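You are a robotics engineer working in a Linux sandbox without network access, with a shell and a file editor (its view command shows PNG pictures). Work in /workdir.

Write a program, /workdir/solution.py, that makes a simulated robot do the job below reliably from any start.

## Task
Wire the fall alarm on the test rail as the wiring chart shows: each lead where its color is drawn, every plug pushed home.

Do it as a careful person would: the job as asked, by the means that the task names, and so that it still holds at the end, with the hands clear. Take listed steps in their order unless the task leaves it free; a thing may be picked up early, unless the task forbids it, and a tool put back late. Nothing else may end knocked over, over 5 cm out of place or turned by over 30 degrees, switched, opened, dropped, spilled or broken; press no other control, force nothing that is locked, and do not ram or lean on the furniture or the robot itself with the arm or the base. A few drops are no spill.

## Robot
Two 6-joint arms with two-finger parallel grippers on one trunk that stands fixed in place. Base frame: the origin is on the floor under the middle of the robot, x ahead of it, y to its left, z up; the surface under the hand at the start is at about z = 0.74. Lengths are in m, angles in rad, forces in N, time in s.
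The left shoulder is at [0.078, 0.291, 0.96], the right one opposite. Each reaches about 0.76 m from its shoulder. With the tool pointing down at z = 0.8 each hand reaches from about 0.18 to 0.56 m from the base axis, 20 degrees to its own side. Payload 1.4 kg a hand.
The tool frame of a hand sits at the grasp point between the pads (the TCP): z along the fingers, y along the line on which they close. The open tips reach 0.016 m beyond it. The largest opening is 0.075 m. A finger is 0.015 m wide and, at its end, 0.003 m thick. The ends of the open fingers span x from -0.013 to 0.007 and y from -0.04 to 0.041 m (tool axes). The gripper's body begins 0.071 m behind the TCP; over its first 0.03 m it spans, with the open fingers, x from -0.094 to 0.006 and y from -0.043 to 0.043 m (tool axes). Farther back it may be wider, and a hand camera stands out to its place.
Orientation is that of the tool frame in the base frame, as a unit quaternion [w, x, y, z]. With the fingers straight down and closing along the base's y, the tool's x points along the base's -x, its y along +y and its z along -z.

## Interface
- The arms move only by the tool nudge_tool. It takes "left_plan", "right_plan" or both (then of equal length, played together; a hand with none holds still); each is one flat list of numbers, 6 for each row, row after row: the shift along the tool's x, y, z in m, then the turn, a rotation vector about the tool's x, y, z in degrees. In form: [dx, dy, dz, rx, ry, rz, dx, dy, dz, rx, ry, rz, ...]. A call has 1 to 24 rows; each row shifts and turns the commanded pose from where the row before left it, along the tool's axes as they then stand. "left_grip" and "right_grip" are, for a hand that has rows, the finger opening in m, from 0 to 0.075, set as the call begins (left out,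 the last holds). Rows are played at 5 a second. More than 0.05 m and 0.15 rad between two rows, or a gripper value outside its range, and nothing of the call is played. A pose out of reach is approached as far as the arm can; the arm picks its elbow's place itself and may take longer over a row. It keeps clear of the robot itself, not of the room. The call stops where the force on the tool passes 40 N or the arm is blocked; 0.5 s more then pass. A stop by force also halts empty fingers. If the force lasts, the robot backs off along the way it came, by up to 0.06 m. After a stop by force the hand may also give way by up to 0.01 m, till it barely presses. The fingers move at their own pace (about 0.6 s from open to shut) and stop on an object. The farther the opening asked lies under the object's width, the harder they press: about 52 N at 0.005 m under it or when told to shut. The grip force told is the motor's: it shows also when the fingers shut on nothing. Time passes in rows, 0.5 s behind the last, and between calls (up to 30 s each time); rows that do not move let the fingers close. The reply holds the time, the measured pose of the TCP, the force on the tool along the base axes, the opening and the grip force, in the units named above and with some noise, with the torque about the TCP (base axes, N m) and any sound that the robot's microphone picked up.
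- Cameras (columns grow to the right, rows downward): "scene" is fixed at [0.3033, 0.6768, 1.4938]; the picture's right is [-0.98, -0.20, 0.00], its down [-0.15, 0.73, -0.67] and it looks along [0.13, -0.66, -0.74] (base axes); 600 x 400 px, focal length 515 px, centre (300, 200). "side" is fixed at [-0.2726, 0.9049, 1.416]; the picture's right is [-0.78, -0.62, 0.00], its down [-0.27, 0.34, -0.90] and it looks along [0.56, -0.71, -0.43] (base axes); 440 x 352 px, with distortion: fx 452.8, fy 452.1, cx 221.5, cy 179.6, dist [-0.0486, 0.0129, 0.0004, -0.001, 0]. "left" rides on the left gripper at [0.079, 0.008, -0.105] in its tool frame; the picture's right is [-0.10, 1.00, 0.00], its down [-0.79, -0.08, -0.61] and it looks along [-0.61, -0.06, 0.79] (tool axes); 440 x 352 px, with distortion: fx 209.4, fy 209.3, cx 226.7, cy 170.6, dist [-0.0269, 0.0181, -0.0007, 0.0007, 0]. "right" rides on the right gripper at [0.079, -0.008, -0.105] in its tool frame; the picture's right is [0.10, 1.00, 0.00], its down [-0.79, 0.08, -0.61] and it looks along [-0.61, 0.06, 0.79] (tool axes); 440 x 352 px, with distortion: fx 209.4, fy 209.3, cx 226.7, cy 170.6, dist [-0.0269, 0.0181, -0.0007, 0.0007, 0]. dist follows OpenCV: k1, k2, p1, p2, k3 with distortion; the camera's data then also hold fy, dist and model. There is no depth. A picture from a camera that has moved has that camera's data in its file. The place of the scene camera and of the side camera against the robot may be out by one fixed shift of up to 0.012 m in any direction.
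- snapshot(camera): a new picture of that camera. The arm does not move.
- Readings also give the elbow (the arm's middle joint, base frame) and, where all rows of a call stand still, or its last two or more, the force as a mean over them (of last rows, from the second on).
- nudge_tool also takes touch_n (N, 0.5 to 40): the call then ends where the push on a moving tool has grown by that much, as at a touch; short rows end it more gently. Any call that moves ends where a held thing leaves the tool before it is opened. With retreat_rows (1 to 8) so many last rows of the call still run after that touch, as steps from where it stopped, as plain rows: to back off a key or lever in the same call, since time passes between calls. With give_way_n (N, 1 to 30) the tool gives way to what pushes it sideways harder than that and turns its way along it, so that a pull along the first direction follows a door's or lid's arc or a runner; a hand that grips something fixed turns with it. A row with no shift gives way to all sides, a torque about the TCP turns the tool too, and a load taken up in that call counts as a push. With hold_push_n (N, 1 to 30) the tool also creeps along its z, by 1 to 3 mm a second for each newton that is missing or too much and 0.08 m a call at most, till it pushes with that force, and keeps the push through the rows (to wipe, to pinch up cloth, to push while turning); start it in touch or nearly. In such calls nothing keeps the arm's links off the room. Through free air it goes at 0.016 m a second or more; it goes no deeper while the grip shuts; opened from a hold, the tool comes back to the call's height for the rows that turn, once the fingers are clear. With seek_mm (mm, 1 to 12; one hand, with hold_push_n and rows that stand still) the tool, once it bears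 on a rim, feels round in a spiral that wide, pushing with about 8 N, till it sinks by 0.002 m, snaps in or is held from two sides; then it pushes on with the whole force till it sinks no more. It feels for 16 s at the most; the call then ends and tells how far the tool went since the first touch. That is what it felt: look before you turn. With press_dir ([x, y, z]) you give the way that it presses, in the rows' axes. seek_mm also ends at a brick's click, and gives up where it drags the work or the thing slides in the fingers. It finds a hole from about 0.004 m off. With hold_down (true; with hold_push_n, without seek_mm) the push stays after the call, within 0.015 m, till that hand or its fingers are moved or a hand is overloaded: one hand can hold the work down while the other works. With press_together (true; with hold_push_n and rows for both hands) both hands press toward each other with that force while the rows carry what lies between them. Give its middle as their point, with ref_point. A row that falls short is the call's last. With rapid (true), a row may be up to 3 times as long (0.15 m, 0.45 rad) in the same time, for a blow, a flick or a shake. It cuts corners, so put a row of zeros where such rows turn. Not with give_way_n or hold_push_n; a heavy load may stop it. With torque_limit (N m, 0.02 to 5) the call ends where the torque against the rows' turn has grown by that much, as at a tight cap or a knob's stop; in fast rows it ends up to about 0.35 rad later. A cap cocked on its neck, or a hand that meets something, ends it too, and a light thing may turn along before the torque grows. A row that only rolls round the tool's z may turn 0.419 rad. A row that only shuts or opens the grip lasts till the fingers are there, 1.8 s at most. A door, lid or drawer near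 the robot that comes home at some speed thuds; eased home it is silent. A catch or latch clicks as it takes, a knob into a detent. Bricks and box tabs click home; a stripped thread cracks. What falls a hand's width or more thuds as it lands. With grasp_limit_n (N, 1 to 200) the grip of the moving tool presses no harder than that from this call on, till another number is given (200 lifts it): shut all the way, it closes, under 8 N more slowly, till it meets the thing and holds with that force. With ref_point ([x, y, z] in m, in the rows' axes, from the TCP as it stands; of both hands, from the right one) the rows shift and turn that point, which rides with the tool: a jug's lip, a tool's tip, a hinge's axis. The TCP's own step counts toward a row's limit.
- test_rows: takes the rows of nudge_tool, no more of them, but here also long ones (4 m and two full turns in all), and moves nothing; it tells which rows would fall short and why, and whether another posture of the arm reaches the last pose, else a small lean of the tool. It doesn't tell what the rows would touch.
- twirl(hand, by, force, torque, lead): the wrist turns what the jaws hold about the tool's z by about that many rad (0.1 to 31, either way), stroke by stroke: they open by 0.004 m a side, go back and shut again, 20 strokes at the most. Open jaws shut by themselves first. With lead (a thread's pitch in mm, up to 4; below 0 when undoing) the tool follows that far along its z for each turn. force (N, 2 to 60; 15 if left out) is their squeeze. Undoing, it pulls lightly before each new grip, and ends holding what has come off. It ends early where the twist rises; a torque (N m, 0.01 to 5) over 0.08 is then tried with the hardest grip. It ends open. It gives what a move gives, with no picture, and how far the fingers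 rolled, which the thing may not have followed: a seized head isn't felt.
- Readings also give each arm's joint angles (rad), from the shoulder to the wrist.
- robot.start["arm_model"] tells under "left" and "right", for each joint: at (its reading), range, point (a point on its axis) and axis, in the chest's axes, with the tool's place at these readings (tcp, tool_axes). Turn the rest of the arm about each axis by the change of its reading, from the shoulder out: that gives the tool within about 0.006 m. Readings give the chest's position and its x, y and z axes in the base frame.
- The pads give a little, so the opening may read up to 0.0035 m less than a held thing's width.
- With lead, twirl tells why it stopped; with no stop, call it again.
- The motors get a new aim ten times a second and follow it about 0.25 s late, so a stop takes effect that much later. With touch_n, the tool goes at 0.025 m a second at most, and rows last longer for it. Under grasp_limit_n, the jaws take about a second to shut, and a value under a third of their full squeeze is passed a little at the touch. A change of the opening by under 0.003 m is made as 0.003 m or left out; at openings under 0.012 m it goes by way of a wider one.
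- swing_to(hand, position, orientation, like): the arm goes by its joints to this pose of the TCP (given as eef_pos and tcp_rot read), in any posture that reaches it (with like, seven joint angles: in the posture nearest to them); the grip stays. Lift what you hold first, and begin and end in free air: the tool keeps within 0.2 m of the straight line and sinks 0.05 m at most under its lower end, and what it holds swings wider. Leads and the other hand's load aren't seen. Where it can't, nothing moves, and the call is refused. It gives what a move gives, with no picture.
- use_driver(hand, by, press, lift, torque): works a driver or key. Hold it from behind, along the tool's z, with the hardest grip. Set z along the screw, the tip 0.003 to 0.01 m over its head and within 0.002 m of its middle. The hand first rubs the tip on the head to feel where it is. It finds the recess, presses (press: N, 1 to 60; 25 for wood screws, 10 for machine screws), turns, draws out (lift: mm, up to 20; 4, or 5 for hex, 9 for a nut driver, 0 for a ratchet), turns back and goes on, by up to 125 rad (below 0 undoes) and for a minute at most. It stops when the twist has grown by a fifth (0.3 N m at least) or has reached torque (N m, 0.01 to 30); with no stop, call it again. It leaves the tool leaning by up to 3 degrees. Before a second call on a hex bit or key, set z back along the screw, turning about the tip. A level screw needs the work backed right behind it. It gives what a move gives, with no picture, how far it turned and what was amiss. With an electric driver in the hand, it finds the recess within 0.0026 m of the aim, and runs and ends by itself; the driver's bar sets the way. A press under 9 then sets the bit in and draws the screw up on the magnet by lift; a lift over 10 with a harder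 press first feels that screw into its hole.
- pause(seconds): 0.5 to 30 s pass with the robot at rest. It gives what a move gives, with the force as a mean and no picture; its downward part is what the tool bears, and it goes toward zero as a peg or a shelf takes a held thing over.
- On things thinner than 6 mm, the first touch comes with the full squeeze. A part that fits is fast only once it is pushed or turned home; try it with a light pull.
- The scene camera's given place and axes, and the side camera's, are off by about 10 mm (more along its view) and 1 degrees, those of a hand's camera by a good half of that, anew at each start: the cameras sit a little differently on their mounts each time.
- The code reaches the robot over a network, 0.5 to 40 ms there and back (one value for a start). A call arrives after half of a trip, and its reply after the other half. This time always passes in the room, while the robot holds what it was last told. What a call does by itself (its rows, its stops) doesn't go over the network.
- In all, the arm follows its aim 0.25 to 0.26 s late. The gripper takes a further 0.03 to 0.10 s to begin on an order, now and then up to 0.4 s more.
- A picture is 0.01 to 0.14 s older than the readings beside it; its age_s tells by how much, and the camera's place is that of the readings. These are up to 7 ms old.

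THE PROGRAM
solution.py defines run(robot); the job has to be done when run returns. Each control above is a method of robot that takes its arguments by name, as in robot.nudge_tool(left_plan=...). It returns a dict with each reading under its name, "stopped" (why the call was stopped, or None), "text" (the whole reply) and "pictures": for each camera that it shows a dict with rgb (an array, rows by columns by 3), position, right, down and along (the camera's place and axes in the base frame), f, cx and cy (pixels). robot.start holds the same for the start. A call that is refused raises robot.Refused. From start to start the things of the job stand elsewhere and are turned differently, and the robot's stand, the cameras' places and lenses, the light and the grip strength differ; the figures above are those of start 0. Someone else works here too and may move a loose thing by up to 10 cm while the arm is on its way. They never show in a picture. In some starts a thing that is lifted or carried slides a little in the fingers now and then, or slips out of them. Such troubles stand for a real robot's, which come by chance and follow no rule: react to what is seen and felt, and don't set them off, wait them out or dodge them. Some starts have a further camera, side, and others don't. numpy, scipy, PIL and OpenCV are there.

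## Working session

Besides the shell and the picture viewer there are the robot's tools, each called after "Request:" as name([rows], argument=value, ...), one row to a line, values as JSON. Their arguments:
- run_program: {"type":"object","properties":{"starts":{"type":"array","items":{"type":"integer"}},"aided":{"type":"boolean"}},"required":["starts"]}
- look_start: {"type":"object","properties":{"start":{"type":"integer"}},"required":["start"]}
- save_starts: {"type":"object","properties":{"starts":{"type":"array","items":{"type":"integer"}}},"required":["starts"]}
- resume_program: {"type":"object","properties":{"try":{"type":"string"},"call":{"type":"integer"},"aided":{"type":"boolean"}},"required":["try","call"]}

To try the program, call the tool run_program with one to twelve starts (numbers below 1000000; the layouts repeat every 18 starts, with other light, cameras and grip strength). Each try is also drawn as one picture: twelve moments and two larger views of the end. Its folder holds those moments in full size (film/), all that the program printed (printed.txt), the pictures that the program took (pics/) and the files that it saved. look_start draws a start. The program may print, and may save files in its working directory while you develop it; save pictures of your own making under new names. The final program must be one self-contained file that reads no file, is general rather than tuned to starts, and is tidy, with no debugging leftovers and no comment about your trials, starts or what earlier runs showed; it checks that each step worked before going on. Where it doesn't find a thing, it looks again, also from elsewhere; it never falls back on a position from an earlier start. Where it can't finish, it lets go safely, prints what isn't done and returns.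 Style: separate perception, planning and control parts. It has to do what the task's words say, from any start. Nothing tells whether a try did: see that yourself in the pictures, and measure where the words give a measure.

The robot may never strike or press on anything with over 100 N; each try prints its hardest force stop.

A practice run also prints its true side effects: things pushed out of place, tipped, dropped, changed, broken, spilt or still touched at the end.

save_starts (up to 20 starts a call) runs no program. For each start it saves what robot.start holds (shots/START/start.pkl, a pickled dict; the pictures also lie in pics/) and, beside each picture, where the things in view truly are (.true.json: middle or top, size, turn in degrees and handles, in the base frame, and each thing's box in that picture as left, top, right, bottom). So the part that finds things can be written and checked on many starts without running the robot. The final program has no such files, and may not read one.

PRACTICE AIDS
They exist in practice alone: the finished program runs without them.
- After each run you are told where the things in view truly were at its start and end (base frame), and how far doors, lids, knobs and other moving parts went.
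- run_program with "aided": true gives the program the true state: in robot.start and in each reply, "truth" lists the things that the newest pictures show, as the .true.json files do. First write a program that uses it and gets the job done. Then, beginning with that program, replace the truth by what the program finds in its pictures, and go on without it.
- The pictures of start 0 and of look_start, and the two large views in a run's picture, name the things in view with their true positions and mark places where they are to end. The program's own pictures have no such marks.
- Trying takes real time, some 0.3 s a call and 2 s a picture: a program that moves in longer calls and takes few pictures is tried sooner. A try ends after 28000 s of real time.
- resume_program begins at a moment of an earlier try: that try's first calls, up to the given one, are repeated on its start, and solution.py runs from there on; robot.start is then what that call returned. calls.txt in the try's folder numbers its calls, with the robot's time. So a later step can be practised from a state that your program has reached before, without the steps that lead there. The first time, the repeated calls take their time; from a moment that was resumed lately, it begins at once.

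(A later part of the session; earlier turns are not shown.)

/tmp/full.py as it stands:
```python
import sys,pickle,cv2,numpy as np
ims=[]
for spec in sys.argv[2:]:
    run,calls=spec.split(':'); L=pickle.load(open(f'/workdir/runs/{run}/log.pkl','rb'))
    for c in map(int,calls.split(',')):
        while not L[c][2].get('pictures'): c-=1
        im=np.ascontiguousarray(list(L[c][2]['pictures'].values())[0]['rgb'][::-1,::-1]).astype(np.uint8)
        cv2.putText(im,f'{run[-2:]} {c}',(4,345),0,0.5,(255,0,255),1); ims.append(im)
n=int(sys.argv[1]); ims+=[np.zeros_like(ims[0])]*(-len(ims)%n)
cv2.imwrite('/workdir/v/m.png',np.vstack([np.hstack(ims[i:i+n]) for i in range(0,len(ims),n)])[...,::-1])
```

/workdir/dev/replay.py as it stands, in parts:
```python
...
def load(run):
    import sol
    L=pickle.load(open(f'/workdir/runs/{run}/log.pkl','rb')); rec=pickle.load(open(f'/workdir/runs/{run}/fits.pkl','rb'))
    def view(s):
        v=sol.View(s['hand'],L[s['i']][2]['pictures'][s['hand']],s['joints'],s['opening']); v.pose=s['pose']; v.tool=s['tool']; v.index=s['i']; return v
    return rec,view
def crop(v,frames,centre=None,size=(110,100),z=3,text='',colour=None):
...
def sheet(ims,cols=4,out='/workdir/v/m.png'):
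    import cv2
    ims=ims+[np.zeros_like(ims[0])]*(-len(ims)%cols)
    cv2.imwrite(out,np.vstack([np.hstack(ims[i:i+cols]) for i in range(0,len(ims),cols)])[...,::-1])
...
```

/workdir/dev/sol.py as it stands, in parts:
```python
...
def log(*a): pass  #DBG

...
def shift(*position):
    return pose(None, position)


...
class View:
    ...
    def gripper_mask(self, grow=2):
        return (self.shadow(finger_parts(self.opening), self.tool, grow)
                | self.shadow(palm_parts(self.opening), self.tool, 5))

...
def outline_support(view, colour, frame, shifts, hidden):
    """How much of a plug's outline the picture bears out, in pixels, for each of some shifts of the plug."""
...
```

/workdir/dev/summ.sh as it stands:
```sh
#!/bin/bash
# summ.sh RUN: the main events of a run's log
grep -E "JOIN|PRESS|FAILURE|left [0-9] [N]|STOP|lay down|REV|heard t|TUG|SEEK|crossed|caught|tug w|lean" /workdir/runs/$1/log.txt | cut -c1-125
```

Request:
run_program(starts=[51,52])

```text
start 51: the program ran to its end; ended at 1185 s after 621 calls; force stops 2, the hardest at 40 N; side effects: none; picture: runs/022_start51/film.png
truly, at the start (base frame, m): blue lead middle [0.414, 0.251, 0.744]; blue plug middle [0.356, 0.131, 0.747], turned 144.0 degrees; blue plug middle [0.316, 0.161, 0.747], turned 144.0 degrees; green lead middle [0.454, 0.298, 0.743]; green plug middle [0.501, 0.172, 0.747], turned -173.0 degrees; green plug middle [0.451, 0.166, 0.748], turned -173.0 degrees; yellow lead middle [0.388, -0.167, 0.748]; yellow plug middle [0.315, -0.053, 0.747], turned 10.0 degrees; yellow plug middle [0.364, -0.044, 0.747], turned 10.0 degrees; red lead middle [0.479, 0.101, 0.743]; red plug middle [0.47, -0.023, 0.747], turned 147.0 degrees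; red plug middle [0.428, 0.004, 0.747], turned 147.0 degrees; black lead middle [0.384, -0.263, 0.743]; black plug middle [0.341, -0.147, 0.747], turned 8.0 degrees; black plug middle [0.39, -0.14, 0.747], turned 8.0 degrees
truly, at the end (base frame, m): blue lead middle [0.472, 0.294, 0.764]; blue plug middle [0.53, 0.39, 0.78], turned -90.0 degrees; blue plug middle [0.527, 0.181, 0.78], turned -90.0 degrees; green lead middle [0.483, 0.23, 0.784]; green plug middle [0.53, 0.135, 0.78], turned -91.0 degrees; green plug middle [0.53, 0.295, 0.78], turned 62.0 degrees; yellow lead middle [0.46, -0.04, 0.788]; yellow plug middle [0.53, 0.089, 0.78], turned -90.0 degrees; yellow plug middle [0.53, -0.039, 0.78], turned -85.0 degrees; red lead middle [0.484, -0.205, 0.779]; red plug middle [0.527, -0.255, 0.78], turned -90.0 degrees; red plug middle [0.53, -0.085, 0.78], turned -90.0 degrees; black lead middle [0.445, -0.255, 0.767]; black plug middle [0.519, -0.38, 0.78], turned -91.0 degrees; black plug middle [0.519, -0.13, 0.78], turned -92.0 degrees
Not done: the plug in socket 3 is not home; the plug in socket 9 is not home
failures [('s have missed the plug', 'red'), ('e left arm was stopped', 'red')] {2: 3, 8: 3, 1: 1} t=1185

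start 52: the program ran to its end; ended at 1320 s after 730 calls; force stops 4, the hardest at 41 N; side effects: none; picture: runs/022_start52/film.png
truly, at the start (base frame, m): blue lead middle [0.343, 0.217, 0.743]; blue plug middle [0.316, 0.087, 0.747], turned 158.0 degrees; blue plug middle [0.27, 0.106, 0.747], turned 158.0 degrees; green lead middle [0.45, 0.276, 0.743]; green plug middle [0.458, 0.142, 0.747], turned 169.0 degrees; green plug middle [0.409, 0.151, 0.747], turned 169.0 degrees; yellow lead middle [0.344, -0.213, 0.745]; yellow plug middle [0.269, -0.105, 0.747], turned 24.0 degrees; yellow plug middle [0.314, -0.084, 0.747], turned 24.0 degrees; red lead middle [0.425, 0.073, 0.743]; red plug middle [0.425, -0.052, 0.747], turned 160.0 degrees; red plug middle [0.378, -0.035, 0.747], turned 160.0 degrees; black lead middle [0.313, -0.351, 0.743]; black plug middle [0.283, -0.232, 0.747], turned 2.0 degrees; black plug middle [0.333, -0.23, 0.747], turned 2.0 degrees
truly, at the end (base frame, m): blue lead middle [0.417, 0.245, 0.765]; blue plug middle [0.48, 0.34, 0.78], turned -90.0 degrees; blue plug middle [0.48, 0.131, 0.78], turned -90.0 degrees; green lead middle [0.36, 0.187, 0.761]; green plug middle [0.48, 0.245, 0.78], turned -90.0 degrees; green plug middle [0.48, 0.085, 0.78], turned -90.0 degrees; yellow lead middle [0.409, -0.093, 0.78]; yellow plug middle [0.48, -0.089, 0.78], turned -90.0 degrees; yellow plug middle [0.48, 0.039, 0.78], turned 70.0 degrees; red lead middle [0.399, -0.169, 0.765]; red plug middle [0.48, -0.135, 0.78], turned -90.0 degrees; red plug middle [0.48, -0.305, 0.78], turned -90.0 degrees; black lead middle [0.418, -0.255, 0.774]; black plug middle [0.469, -0.429, 0.78], turned -93.0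 degrees; black plug middle [0.47, -0.181, 0.78], turned -90.0 degrees
failures [('aken by the other hand', 'red'), ('close flat on the plug', 'yellow'), (' drawn out by its lead', 'yellow'), ('no longer where it was', 'yellow'), ('no longer where it was', 'yellow'), ('no longer where it was', 'yellow'), ('no longer where it was', 'yellow'), (' drawn out by its lead', 'yellow'), (' right arm was stopped', 'yellow'), ('he fingers are held up', 'yellow'), (' drawn out by its lead', 'yellow'), ('e plug has slipped out', 'yellow'), (' drawn out by its lead', 'yellow'), ('he fingers are held up', 'yellow'), (' drawn out by its lead', 'yellow'), (' right arm was stopped', 'yellow'), (' drawn out by its lead', 'yellow')] {7: 2} t=1320
```

```bash
cd /workdir; sed -i 's/caught|/caught|REGRIP|loose|/' dev/summ.sh; dev/summ.sh 022_start51; grep -E "PRESS|push|heard|  left [0-9]|socket [0-9]|closed" runs/022_start51/log.txt | awk '/PRESS/{p=1} p' | cut -c1-110 | head -120
```

```text
30 JOIN red 6 [-58.2 -38.2 -32. ] -122 t=52
46   REGRIP
46   lay down at [-140.    61.3  -32. ] -120
53    loose [-1.3 -0.7 -0.1 -1.3 -0.2 -0.1] misfit 0.56 width 0.0183
57   REGRIP
57   lay down at [-140.    62.7  -32. ] -120
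64    loose [-0.2 -2.6  0.4 -0.7 -0.  -0.4] misfit 0.81 width 0.0180
69 FAILURE the fingers have missed the plug
69 JOIN black 7 [-144.  -164.5  -32. ] 99 t=123
82    crossed 0.0601700449205711
104 JOIN black 9 [-191.6 -172.2  -32. ] 97 t=186
135 JOIN yellow 4 [-198.5  -43.9  -31.9] 100 t=242
168 JOIN yellow 5 [-11.2 -89.9 -31.9] 77 t=300
199 JOIN red 6 [-97.4 -10.2 -31.9] -120 t=357
213    crossed 0.020609658555644454
216   REGRIP
216   lay down at [-140.   -30.7  -31.9] -105
223    loose [-6.2 -0.5 -3.2 -0.1 -5.4  0.2] misfit 0.31 width 0.0177
232    STOP left stopped in row 9 (left hand): the arm was blocked; the commanded pose  [ 1.6 22.9  0.1]
232   lay down at [-115.   -75.4  -31.9] 0
239 FAILURE the left arm was stopped
239 JOIN red 6 [-92.8 -72.7 -31.9] -46 t=430
275 JOIN green 3 [-33.8 161.2 -31.9] -79 t=497
308 JOIN green 1 [-85.3 152.1 -31.9] -83 t=558
317    crossed 0.06002899103779668
341 JOIN blue 2 [-208.9  145.6  -31.9] -126 t=620
354   REGRIP
354   lay down at [-200.   209.   -31.9] -90
361    loose [-0.6  0.4 -0.2 -0.7  0.1 -0.2] misfit 0.69 width 0.0180
385    STOP left stopped in row 9 (left hand): the arm was blocked; the commanded pose  [-1.5 -0.9  2.7]
386    STOP left stopped in row 8 (left hand): the arm was blocked; the commanded pose  [-0.4 -0.6 -1.9]
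387   left 2 NOT SNAPPED
390 PRESS 2 0.004
405    STOP left stopped in row 8 (left hand): the arm was blocked; the commanded pose  [-0.9 -1.   0.3]
406   left 2 NOT SNAPPED
409 JOIN blue 0 [-174.9  116.3  -31.9] -124 t=750
441 JOIN red 8 [-237.3  -75.   -31.9] 171 t=807
456   REGRIP
456   lay down at [-200.   -73.8  -31.9] 120
463    loose [-1.   0.8 -0.7 -0.  -0.6  0.7] misfit 0.59 width 0.0180
483    STOP right stopped in row 8 (right hand): the arm was blocked; the commanded pose [-2.   0.6  2. ]
484    STOP right stopped in row 8 (right hand): the arm was blocked; the commanded pose [-1.4  1.2 -2.8]
485   left 8 NOT SNAPPED
488 PRESS 8 0.004
500    STOP right stopped in row 15 (right hand): the force on the tool passed its limit [-6.3  0.8  5.6]
501   left 8 NOT SNAPPED
513 PRESS 8 0.0035000000000000005
527    STOP right stopped in row 8 (right hand): the arm was blocked; the commanded pose [-1.5  0.2  1.7]
528   left 8 NOT SNAPPED
531 PRESS 2 0.0024999999999999996
545    STOP left stopped in row 8 (left hand): the arm was blocked; the commanded pose  [-1.5 -0.3  0.7]
546   left 2 NOT SNAPPED
549 PRESS 1 0.001
563    STOP left stopped in row 8 (left hand): the arm was blocked; the commanded pose  [-0.7 -0.2  0.7]
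564   left 1 NOT SNAPPED
576 PRESS 2 0.002
589    STOP left stopped in row 15 (left hand): the force on the tool passed its limit  [-5.5 -0.5  5.4]
590   left 2 NOT SNAPPED
593 PRESS 8 0.002
607    STOP right stopped in row 8 (right hand): the arm was blocked; the commanded pose [ 0.8  1.2 -0.2]
608   left 8 NOT SNAPPED
390 PRESS 2 0.004
399    closed 0.0139 [-2.2  0.  16.7]
400    push 8 3 [26.7  2.3 -1.2  0.4  0.6 -0. ] room -0.1
401    push 20 6 [27.   2.3 -1.2  0.3  0.2 -0.4] room -0.5
402    push 20 10 [27.3  2.4 -1.5 -0.   0.3 -0.4] room -0.5
403    push 20 15 [27.3  2.1 -1.9 -0.1  0.3 -0.3] room -0.1
404    push 20 10 [27.3  2.6 -1.9 -0.   0.6 -0.4] room -0.7
405    push 27 12 [27.9  2.5 -1.1 -0.2  0.1 -0.3] room -0.6
406   left 2 NOT SNAPPED
409    socket 2 0.004
420    closed 0.0143 [-0.5 -0.  17.7]
435    push 8 3 [16.3  0.4  0.7  0.6 -1.4 -0.2] room 25.9
436    heard snap
436    push 20 6 [28.3 -0.8  0.2  0.1 -1.  -0.2] room 14.0
437    push 17 6 [28.7 -0.9 -0.7  0.1 -0.4 -0.1] room 12.8
438   left 0 snapped
441    socket 0 0.002
454    closed 0.0143 [ 0.1  0.  14.4]
465    closed 0.0143 [-1.4 -0.  16. ]
478    push 8 3 [18.4 -1.3  0.2  0.2 -0.7 -0.4] room 14.4
479    push 20 6 [27.6 -1.4 -0.4  0.2 -0.4 -0.4] room 7.2
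480    push 20 10 [28.2 -1.9 -1.4  0.2  0.5 -0.3] room 5.1
481    push 20 15 [28.1 -1.8 -1.6  0.3  0.4 -0.4] room 5.3
482    push 20 10 [27.8 -1.3 -1.7  0.3  0.4 -0.4] room 5.7
483    push 27 12 [28.4 -1.6 -0.9  0.3 -0.  -0.4] room 5.7
484    push 33 14 [28.7 -1.9  0.4  0.5 -1.4 -0.4] room 7.3
485   left 8 NOT SNAPPED
488    socket 8 0.004
488 PRESS 8 0.004
496    closed 0.0139 [-1.9 -0.  15.1]
497    push 8 3 [27.  -1.3 -0.1 -0.5  0.2 -0.2] room 1.1
498    push 20 6 [27.5 -1.6 -0.3 -0.   0.1 -0.2] room 0.7
499    push 20 10 [27.5 -1.4 -0.6  0.   0.2 -0.1] room 0.9
500    push 20 15 [28.6 -2.8 -0.8 -0.   0.  -0.3] room -0.4
501   left 8 NOT SNAPPED
504    socket 8 0.0035000000000000005
506    socket 5 -0.0005
506    socket 6 -0.001
506    socket 7 -0.001
508    socket 8 0.0035000000000000005
508    socket 9 -0.001
511    socket 2 0.0024999999999999996
511    socket 3 -0.0005
511    socket 4 -0.001
513    socket 0 0.0
513    socket 1 0.001
513 PRESS 8 0.0035000000000000005
521    closed 0.0143 [-6.3  0.  16. ]
522    push 8 3 [26.7 -0.2 -0.  -0.6  0.4 -0.1] room 2.1
523    push 20 6 [27.4 -1.4 -0.7 -0.3  0.1 -0.4] room 1.1
524    push 20 10 [27.3 -2.1 -0.9 -0.3  0.3 -0.3] room 0.4
525    push 20 15 [27.3 -2.3 -1.   0.3  0.3 -0.2] room 0.0
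526    push 20 10 [27.5 -1.4 -1.3  0.2  0.5 -0.1] room 0.9
527    push 27 12 [28.8 -2.4  0.4  0.2  0.  -0.3] room -0.0
528   left 8 NOT SNAPPED
531    socket 8 0.004
531 PRESS 2 0.0024999999999999996
539    closed 0.0143 [-1.9  0.  17.3]
540    push 8 3 [27.5  1.6 -1.7  0.6  0.5 -0.2] room 0.4
541    push 20 6 [28.   1.8 -1.7  0.3  0.1 -0.4] room -0.0
542    push 20 10 [28.3  1.6 -1.9 -0.   0.4 -0.4] room 0.2
543    push 20 15 [28.1  1.8 -2.2 -0.2  0.3 -0.3] room 0.1
544    push 20 10 [28.3  2.2 -2.5 -0.1  0.2 -0.3] room -0.3
545    push 27 12 [29.2  2.1 -1.4 -0.3 -0.2 -0.3] room -0.1
546   left 2 NOT SNAPPED
549    socket 2 0.0035000000000000005
549 PRESS 1 0.001
557    closed 0.0143 [-2.4  0.  17.2]
558    push 8 3 [31.6 -0.6 -0.7 -0.   0.5 -0.3] room 1.9
559    push 20 6 [31.6 -1.2 -0.8  0.1  0.2 -0.2] room 1.2
560    push 20 10 [31.7 -1.2 -1.1  0.1  0.4 -0.1] room 1.1
561    push 20 15 [31.9 -1.2 -1.5  0.1  0.6 -0.1] room 1.1
562    push 20 10 [31.8 -1.  -1.4  0.1  0.6 -0.1] room 1.2
563    push 27 12 [32.7  0.   0.   0.2  0.  -0.1] room 2.1
564   left 1 NOT SNAPPED
567    socket 1 0.0
569    socket 2 0.002
569    socket 3 -0.0005
569    socket 4 -0.001
571    socket 0 -0.001
571    socket 1 -0.0015
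574    socket 5 -0.002
574    socket 6 -0.001
574    socket 7 -0.001
576    socket 8 0.002
576    socket 9 -0.001
576 PRESS 2 0.002
585    closed 0.0139 [-3.2 -0.  15.7]
586    push 8 3 [27.9  2.2 -0.9  0.2  0.5 -0.1] room -0.2
587    push 20 6 [28.1  2.5 -0.9  0.2  0.1 -0.3] room -0.6
588    push 20 10 [28.4  2.3 -1.1  0.   0.3 -0.1] room -0.2
589    push 20 15 [28.9  2.6 -1.2  0.1  0.1 -0.1] room -0.5
590   left 2 NOT SNAPPED
593    socket 2 0.0024999999999999996
593 PRESS 8 0.002
601    closed 0.0139 [-1.5  0.  17.3]
602    push 8 3 [27.4 -2.1 -0.3 -0.8  0.5  0. ] room 0.0
603    push 20 6 [28.  -1.4 -0.2 -0.5  0.2  0.2] room 0.6
604    push 20 10 [28.3 -1.5 -0.6 -0.3  0.2  0.2] room 0.5
605    push 20 15 [27.9 -0.7 -1.4 -0.3  0.4  0.3] room 1.3
606    push 20 10 [27.9 -0.6 -1.2 -0.3  0.3  0.3] room 1.3
607    push 27 12 [28.9 -3.   0.3 -0.2 -0.5  0. ] room -0.8
608   left 8 NOT SNAPPED
611    socket 8 0.0035000000000000005
613    socket 5 -0.001
613    socket 6 -0.0005
613    socket 7 -0.0005
615    socket 8 0.0015000000000000005
615    socket 9 -0.0015
618    socket 2 0.001
618    socket 3 -0.001
618    socket 4 -0.001
620    socket 0 -0.0005
620    socket 1 0.0
```

```bash
cd /workdir; python3 /tmp/full.py 3 022_start51:53,64,69,361,373,390,463,473,488
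```

```text
(no output)
```

View /workdir/v/m.png

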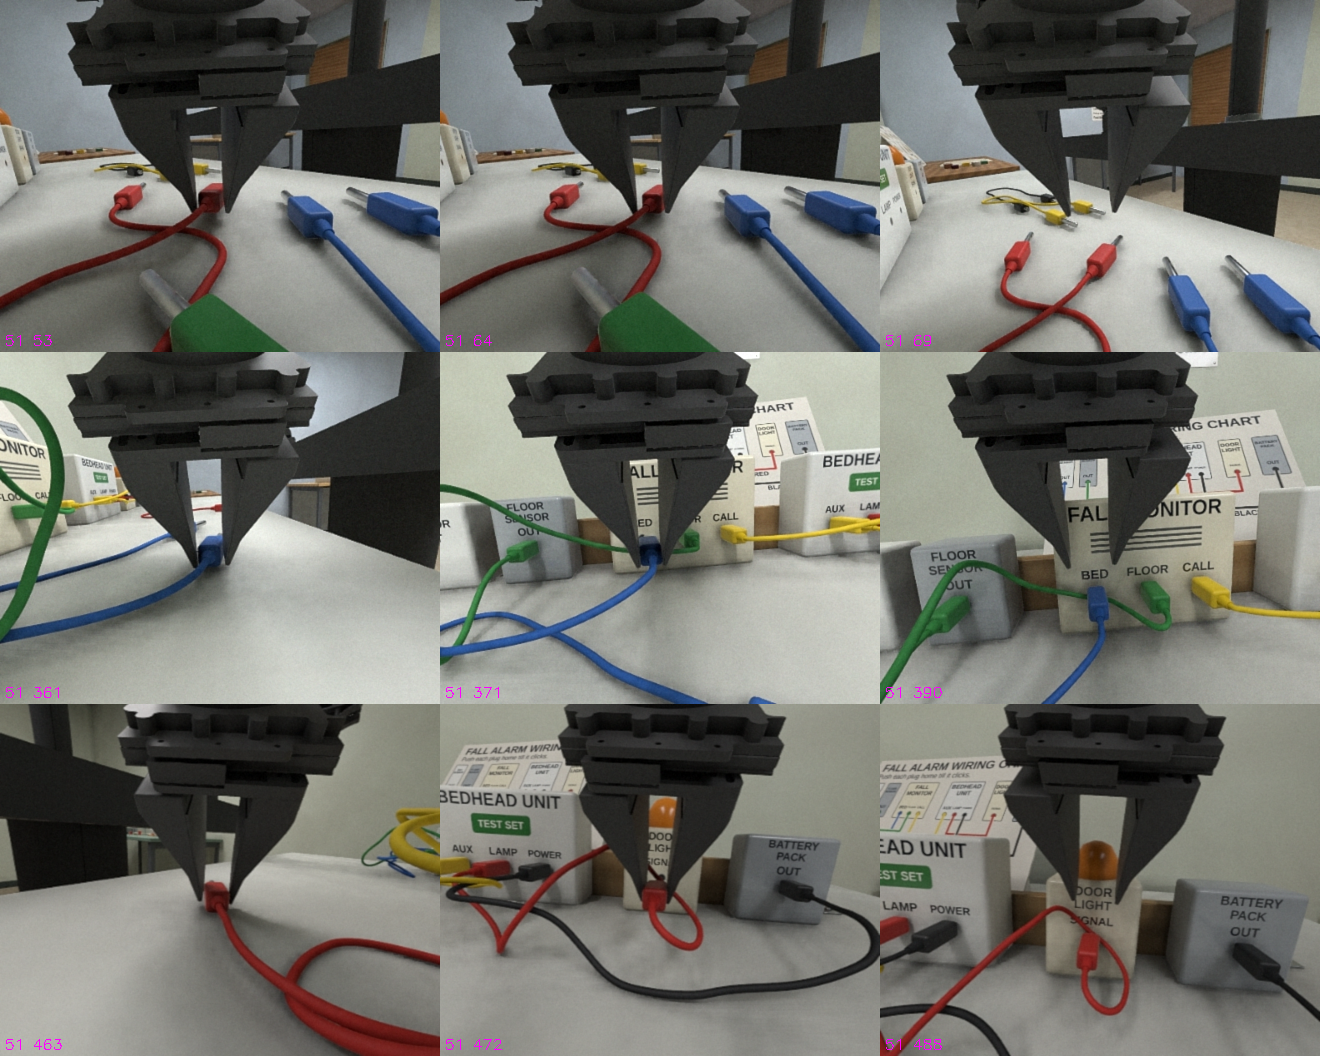

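```bash
cd /workdir; sed -n '/^30 JOIN/,/^69 JOIN/p' runs/022_start51/log.txt | grep -v "look" | cut -c1-110 | tail -16;  sed -n '/^216   REG/,/^239 JOIN/p' runs/022_start51/log.txt | grep -v "look" | cut -c1-130; dev/summ.sh 022_start52; grep -h -A3 "  loose" runs/022*/log.txt | grep -E "loose|closed|held" | cut -c1-100
```

```text
42    hand off [-1.2  0.4  1.3]
44    closed 0.0143 [-0.7 -0.  13.3]
46    held [-0.4  0.   1.5 -0.2 -0.2  0. ] misfit 0.17 width 0.0143
46   REGRIP
46   lay down at [-140.    61.3  -32. ] -120
48    held [-0.1  0.   0.2  0.1 -0.2 -0. ] misfit 0.17 width 0.0139
53    loose [-1.3 -0.7 -0.1 -1.3 -0.2 -0.1] misfit 0.56 width 0.0183
55    closed 0.0139 [-3.3 -0.  15.9]
57    held [-0.9  0.1 -0.5  0.2 -0.2 -0. ] misfit 0.78 width 0.0139
57   REGRIP
57   lay down at [-140.    62.7  -32. ] -120
59    held [-0.1 -0.1  0.4  0.1 -0.1  0. ] misfit 0.71 width 0.0139
64    loose [-0.2 -2.6  0.4 -0.7 -0.  -0.4] misfit 0.81 width 0.0180
66    closed 0.0012 [-2.8 -0.  17.1]
69 FAILURE the fingers have missed the plug
69 JOIN black 7 [-144.  -164.5  -32. ] 99 t=123
216   REGRIP
216   lay down at [-140.   -30.7  -31.9] -105
218    held [ 0.3  0.  -0.6 -0.2  0.1 -0.1] misfit 0.35 width 0.0139
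223    loose [-6.2 -0.5 -3.2 -0.1 -5.4  0.2] misfit 0.31 width 0.0177
225    closed 0.0139 [ 1.4 -0.  16.6]
227    held [-0.6 -0.2 -0.5  0.3  1.   0. ] misfit 0.23 width 0.0139
230    held [-0.2 -0.2  0.  -0.6  0.1  0.2] misfit 0.32 width 0.0139
232    STOP left stopped in row 9 (left hand): the arm was blocked; the commanded pose  [ 1.6 22.9  0.1]
232   lay down at [-115.   -75.4  -31.9] 0
234    held [-0.1  0.  -0.1  0.1  0.1  0.1] misfit 0.28 width 0.0139
239 FAILURE the left arm was stopped
239 JOIN red 6 [-92.8 -72.7 -31.9] -46 t=430
24 JOIN green 1 [-23.  180.9 -32. ] -101 t=42
37    crossed 0.0402902815462578
40   REGRIP
40   lay down at [-140.   251.9  -32. ] -90
47    loose [ 1.2  1.3  0.  -0.2  0.3 -0.1] misfit 0.60 width 0.0181
71 JOIN red 6 [-55.1 -16.  -32. ] -110 t=131
85   lay down at [-70.  -43.5 -32. ] 60
93 FAILURE the plug has to be taken by the other hand
93 JOIN red 6 [-78.7 -38.7 -32. ] -13 t=172
109   REGRIP
109   lay down at [ -70.  -114.   -31.9] 0
116    loose [-5.3  1.2  0.5  1.6 -2.2 -0.8] misfit 0.40 width 0.0181
138 JOIN red 8 [-117.   -29.6  -31.9] -58 t=250
182 JOIN green 3 [-74.6 232.3 -31.8] -84 t=322
215 JOIN black 9 [-197.2 -206.8  -31.8] 92 t=384
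248 JOIN black 7 [-147.9 -204.2  -31.8] 94 t=443
281 JOIN yellow 5 [-211.8  -90.7  -31.8] 114 t=503
314 JOIN yellow 4 [-82.2 -90.2 -31.8] 100 t=563
330 FAILURE the fingers do not close flat on the plug
330 JOIN yellow 4 [-80.3 -88.2 -31.8] 125 t=588
333 TUG yellow (('right', 0, 0.0, 0, 0.0), array([ 355.1, -193.8]), array([ 293.8, -245.2]))
337    STOP right stopped in row 2 (right hand): the held thing left the tool; the comma [ 0.1 -0.3  5.6]
337    tug width 0.0036
344 FAILURE the plug had to be drawn out by its lead
344 JOIN yellow 4 [ -21.1 -148.   -31.8] 71 t=617
346 FAILURE the plug is no longer where it was
346 JOIN blue 2 [-211.6  145.1  -31.8] -112 t=621
359   REGRIP
359   lay down at [-200.   164.7  -31.8] -105
366    loose [-2.4  2.7  0.5  0.8 -0.1  0.2] misfit 0.32 width 0.0181
388 JOIN blue 0 [-164.   121.6  -31.8] -112 t=695
418 JOIN yellow 4 [ -21.2 -153.9  -31.8] 71 t=752
421 FAILURE the plug is no longer where it was
423 JOIN yellow 4 [ -20.8 -147.8  -31.8] 71 t=763
425 FAILURE the plug is no longer where it was
462 JOIN yellow 4 [ -20.  -150.9  -31.8] 71 t=821
465 FAILURE the plug is no longer where it was
467 JOIN yellow 4 [ -20.6 -147.1  -31.8] 65 t=831
469 TUG yellow (('right', 20, 0.0, 180, 0.0), array([ 415.3, -239.1]), array([ 354. , -290.5]))
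473    tug width 0.0036
480 FAILURE the plug had to be drawn out by its lead
480 JOIN yellow 4 [ -28.7 -171.2  -31.8] 55 t=857
491    STOP right stopped in row 1 (right hand): the force on the tool passed its limit  [-13.9  -1.8  22.2]
491    crossed 0.06013314864406825
494   REGRIP
494   lay down at [ -50.  -221.8  -31.8] 15
501    loose [-0.4 -0.2  0.1  0.2 -0.2  0. ] misfit 0.89 width 0.0181
508    STOP right stopped in row 5 (right hand): the force on the tool passed its limit  [ 3.7 -7.6 -1.7]
508   lay down at [ -90.  -140.5  -31.8] -15
515 FAILURE the right arm was stopped
515 JOIN yellow 4 [ -73.5 -149.8  -31.8] -2 t=912
530 FAILURE the fingers are held up
530 JOIN yellow 4 [ -86.9 -144.6  -31.8] -6 t=938
532 TUG yellow (('right', 0, 0.0, 0, 0.0), array([ 334.6, -216.7]), array([ 259.4, -244.1]))
537    tug width 0.0022
544 FAILURE the plug had to be drawn out by its lead
544 JOIN yellow 4 [ -79.8 -148.   -31.8] 5 t=968
556    crossed 0.03936804664776749
558 FAILURE the plug has slipped out
560 JOIN yellow 4 [ -63.6 -125.   -31.8] -31 t=990
563 TUG yellow (('right', 0, 0.0, 180, 0.0), array([ 363.4, -144.8]), array([ 288.2, -117.4]))
568    tug width 0.0034
575 FAILURE the plug had to be drawn out by its lead
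575 JOIN yellow 4 [ -57.3 -126.1  -31.8] -13 t=1024
590 FAILURE the fingers are held up
590 JOIN yellow 4 [ -46.3 -129.4  -31.8] -33 t=1048
592 TUG yellow (('right', 0, 0.0, 180, 0.0), array([ 375.5, -145.6]), array([ 300.3, -118.3]))
598    tug width 0.0037
605 FAILURE the plug had to be drawn out by its lead
605 JOIN yellow 4 [ -59.9 -127.8  -31.8] -11 t=1079
614    STOP right stopped in row 8 (right hand): the force on the tool passed its limit  [-9.6 -1.3  9.5]
617 FAILURE the right arm was stopped
617 JOIN yellow 4 [ -54.3 -123.6  -31.8] -24 t=1097
619 TUG yellow (('right', 0, 0.0, 0, 0.0), array([ 314.7, -185.3]), array([ 253.4, -236.8]))
623    tug width 0.0036
630 FAILURE the plug had to be drawn out by its lead
630 JOIN yellow 4 [ -56.5 -124.4  -31.8] -21 t=1122
643    crossed 0.05994159086005257
676 PRESS 7 0.0024999999999999996
689    STOP right stopped in row 15 (right hand): the force on the tool passed its limit [-1.7  1.3  1.5]
690   left 7 NOT SNAPPED
702 PRESS 7 0.001
716    STOP right stopped in row 8 (right hand): the arm was blocked; the commanded pose [-1.9  1.1  2.3]
717   left 7 NOT SNAPPED
53    loose [-1.3 -0.7 -0.1 -1.3 -0.2 -0.1] misfit 0.56 width 0.0183
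55    closed 0.0139 [-3.3 -0.  15.9]
57    held [-0.9  0.1 -0.5  0.2 -0.2 -0. ] misfit 0.78 width 0.0139
64    loose [-0.2 -2.6  0.4 -0.7 -0.  -0.4] misfit 0.81 width 0.0180
66    closed 0.0012 [-2.8 -0.  17.1]
223    loose [-6.2 -0.5 -3.2 -0.1 -5.4  0.2] misfit 0.31 width 0.0177
225    closed 0.0139 [ 1.4 -0.  16.6]
227    held [-0.6 -0.2 -0.5  0.3  1.   0. ] misfit 0.23 width 0.0139
361    loose [-0.6  0.4 -0.2 -0.7  0.1 -0.2] misfit 0.69 width 0.0180
363    closed 0.0143 [-2.1  0.  15.4]
365    held [6.6 0.3 1.6 0.5 0.3 0.2] misfit 0.14 width 0.0143
463    loose [-1.   0.8 -0.7 -0.  -0.6  0.7] misfit 0.59 width 0.0180
465    closed 0.0143 [-1.4 -0.  16. ]
467    held [-2.5  0.3 -0.3 -0.1 -1.1 -0.2] misfit 0.27 width 0.0139
47    loose [ 1.2  1.3  0.  -0.2  0.3 -0.1] misfit 0.60 width 0.0181
49    closed 0.0143 [-2.9 -0.  15.7]
51    held [ 1.8  0.  -0.2  0.  -0.3  0.2] misfit 0.18 width 0.0143
116    loose [-5.3  1.2  0.5  1.6 -2.2 -0.8] misfit 0.40 width 0.0181
118    closed 0.0143 [-2.1  0.  16.9]
120    held [-4.8 -0.2 -1.9 -0.4 -0.6  0.1] misfit 0.11 width 0.0141
366    loose [-2.4  2.7  0.5  0.8 -0.1  0.2] misfit 0.32 width 0.0181
368    closed 0.0143 [-1.1  0.  16.3]
370    held [ 0.3  0.2  0.3 -0.2 -0.2  0.2] misfit 0.10 width 0.0143
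501    loose [-0.4 -0.2  0.1  0.2 -0.2  0. ] misfit 0.89 width 0.0181
503    closed 0.0143 [-1.   0.  16.3]
505    held [-1.1  0.7 -0.6  0.1  0.2 -0.2] misfit 0.63 width 0.0143
```

```bash
cd /workdir; python3 /tmp/full.py 3 022_start52:283,314,316,326,344,418,482,494,517
```

```text
(no output)
```

View /workdir/v/m.png

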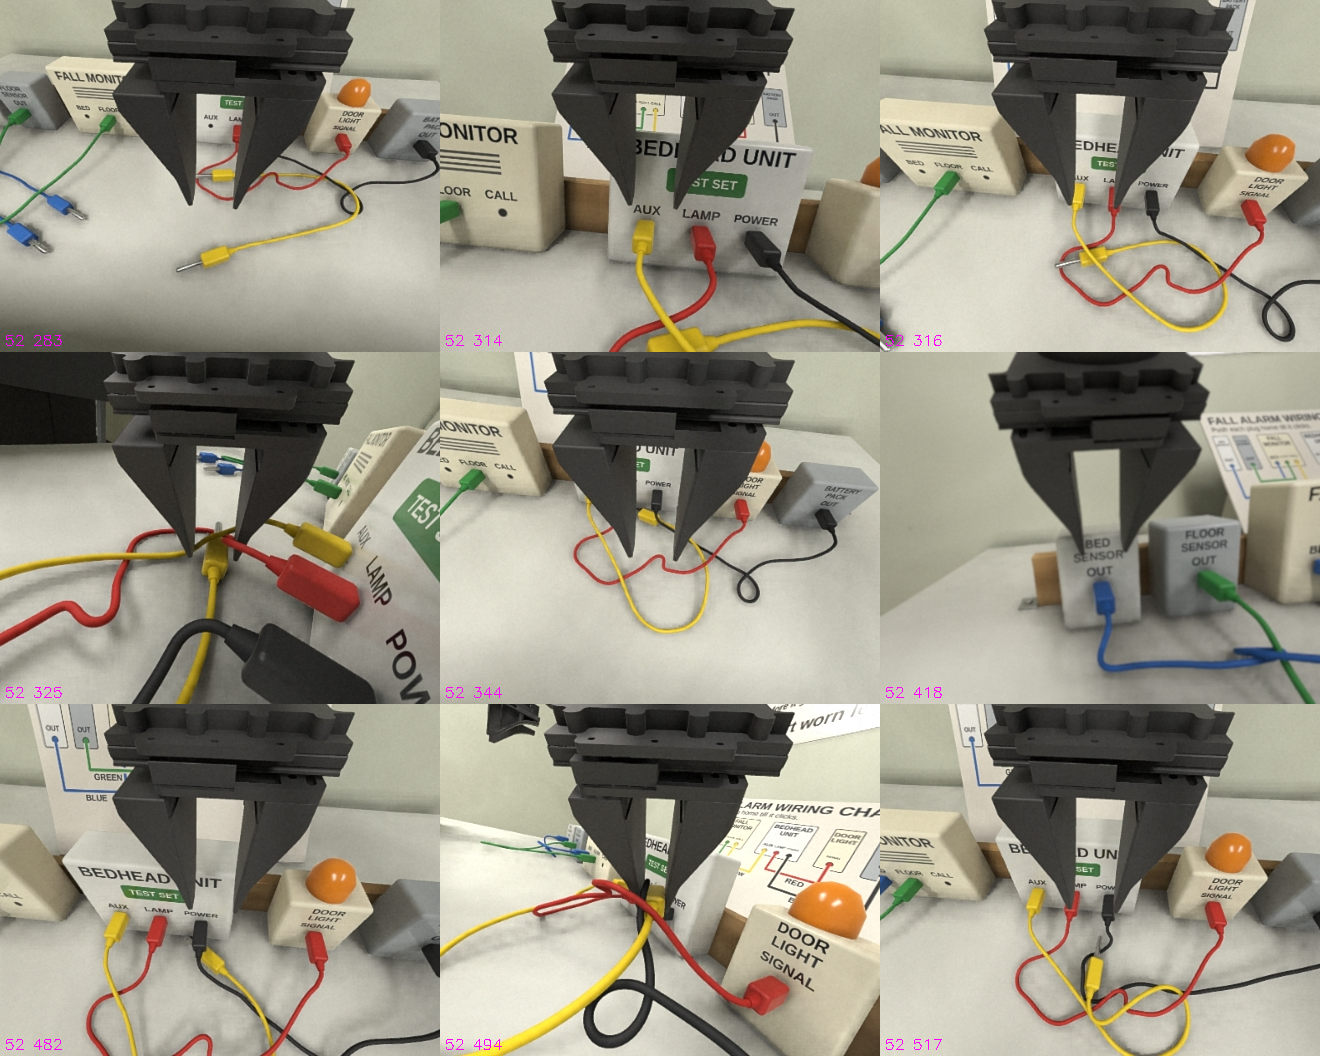

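```bash
cd /workdir; python3 /tmp/full.py 3 022_start51:227,230,234; sed -n '/^227/,/^234/p' runs/022_start51/log.txt | cut -c1-140; cat runs/0{17,19,21,22}*/log.txt | awk '/heard snap/{s=1} /push/{if(s){h[$3" "$4]++; s=0}} END{for(k in h) print k,h[k]}'; python3 - <<'E'
import pickle
L=pickle.load(open('/workdir/runs/022_start51/log.pkl','rb'))
print(L[232][2]['text'][:900])
E
```

```text
227    look left 0 [-0.  0.  0.  0.  0. -0.]
227    held [-0.6 -0.2 -0.5  0.3  1.   0. ] misfit 0.23 width 0.0139
230    look left 0 [-0.  0.  0.  0.  0. -0.]
230    held [-0.2 -0.2  0.  -0.6  0.1  0.2] misfit 0.32 width 0.0139
232    STOP left stopped in row 9 (left hand): the arm was blocked; the commanded pose  [ 1.6 22.9  0.1]
232   lay down at [-115.   -75.4  -31.9] 0
234    look left 9 [-2.6  4.   2.7 -0.8 -0.2  0.1]
20 10 14
20 6 160
8 3 5
clock: 418.3
left_eef_pos: [0.4556, -0.0318, 0.7879]
left_tcp_rot: [0.336, 0.02, 0.935, 0.109]
left_wrist_force: [0.6, 1.0, 0.8]
left_mean force: [1.58, 22.91, 0.1]
left_moment: [-0.06, 0.01, -0.05]
left_grip_width: 0.0139
left_grasp_force: 52.4
left_joint angles: [0.848, 0.953, 0.0, 1.281, 0.557, 2.217, 0.688]
left_elbow: [0.215, 0.1231, 1.1129]
right_eef_pos: [0.2723, -0.4231, 1.0032]
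right_tcp_rot: [0.003, -0.027, 1.0, -0.007]
right_wrist_force: [0.3, 0.7, 1.2]
right_mean force: [-0.69, 0.37, -0.49]
right_moment: [0.02, 0.0, 0.02]
right_grip_width: 0.027
right_grasp_force: 0.1
right_joint angles: [-0.435, 0.033, 0.0, 1.698, 1.398, 1.581, -0.489]
right_elbow: [0.0859, -0.312, 1.224]
left joints allow a turn about the tool's z of: [2.793, -1.222]
chest position: [-0.0001, 0.0001, 0.96]
chest axes: [[1.0, -0.0001, 0.0], [0.0001, 1.0, -0.0001], [0.0, 0.0001, 1.0]]
stops so far: 1
stopped 
```

View /workdir/v/m.png

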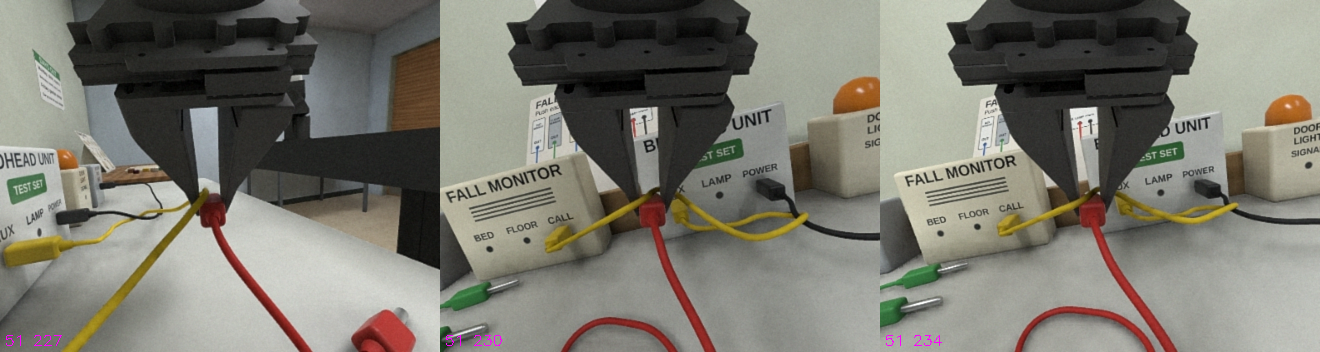

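```bash
cd /workdir; cp -r src /tmp/src_v5b; (python3 dev/replay.py 022_start51 > /tmp/rp1.txt 2>&1 &); python3 dev/replay.py 022_start52 > /tmp/rp2.txt 2>&1; sleep 5; cat > /tmp/g3.py <<'E'
import sys,pickle,numpy as np
sys.path.insert(0,'/workdir/dev')
from replay import load,crop,sheet
import sol; from sol import *
def slide(view,colour,frame,w=0.15):
    shifts=np.array(list(itertools.product(np.arange(-18,18.1,1),(-2,-1,0,1,2),(-0.5,0.5))))/1000
    sup=outline_support(view,colour,frame,shifts,view.gripper_mask(0))-w*1000*np.abs(shifts[:,0])
    return shifts[sup.argmax()],sup.max()
ims=[]
for run in sys.argv[1:]:
    rec,view=load(run)
    for r in rec:
        if r['held'] is None and 0.0165<r['view']['opening']<0.02:
            v=view(r['view']); c,p=r['lying'][-1]; s,m=slide(v,c,p); print(run[-2:],v.index,c,(s*1e3).round(1),round(m,1))
            ims.append(crop(v,[p,p@shift(*s)],size=(80,70),z=4,text=str(v.index)))
sheet(ims,4)
E
python3 /tmp/g3.py 022_start51 022_start52
```

```text
51 53 red [13.  -1.   0.5] 32.1
51 64 red [ 9.  -2.   0.5] -1.6
51 223 red [-14.   -1.   -0.5] 43.7
51 361 blue [8.  0.  0.5] 36.2
51 463 red [-6.   0.   0.5] 39.9
52 47 green [ 5.   1.  -0.5] 40.3
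52 116 red [-6.   2.   0.5] 45.3
52 366 blue [-2.   2.   0.5] 44.3
52 501 yellow [-5.  -2.  -0.5] 15.5
```

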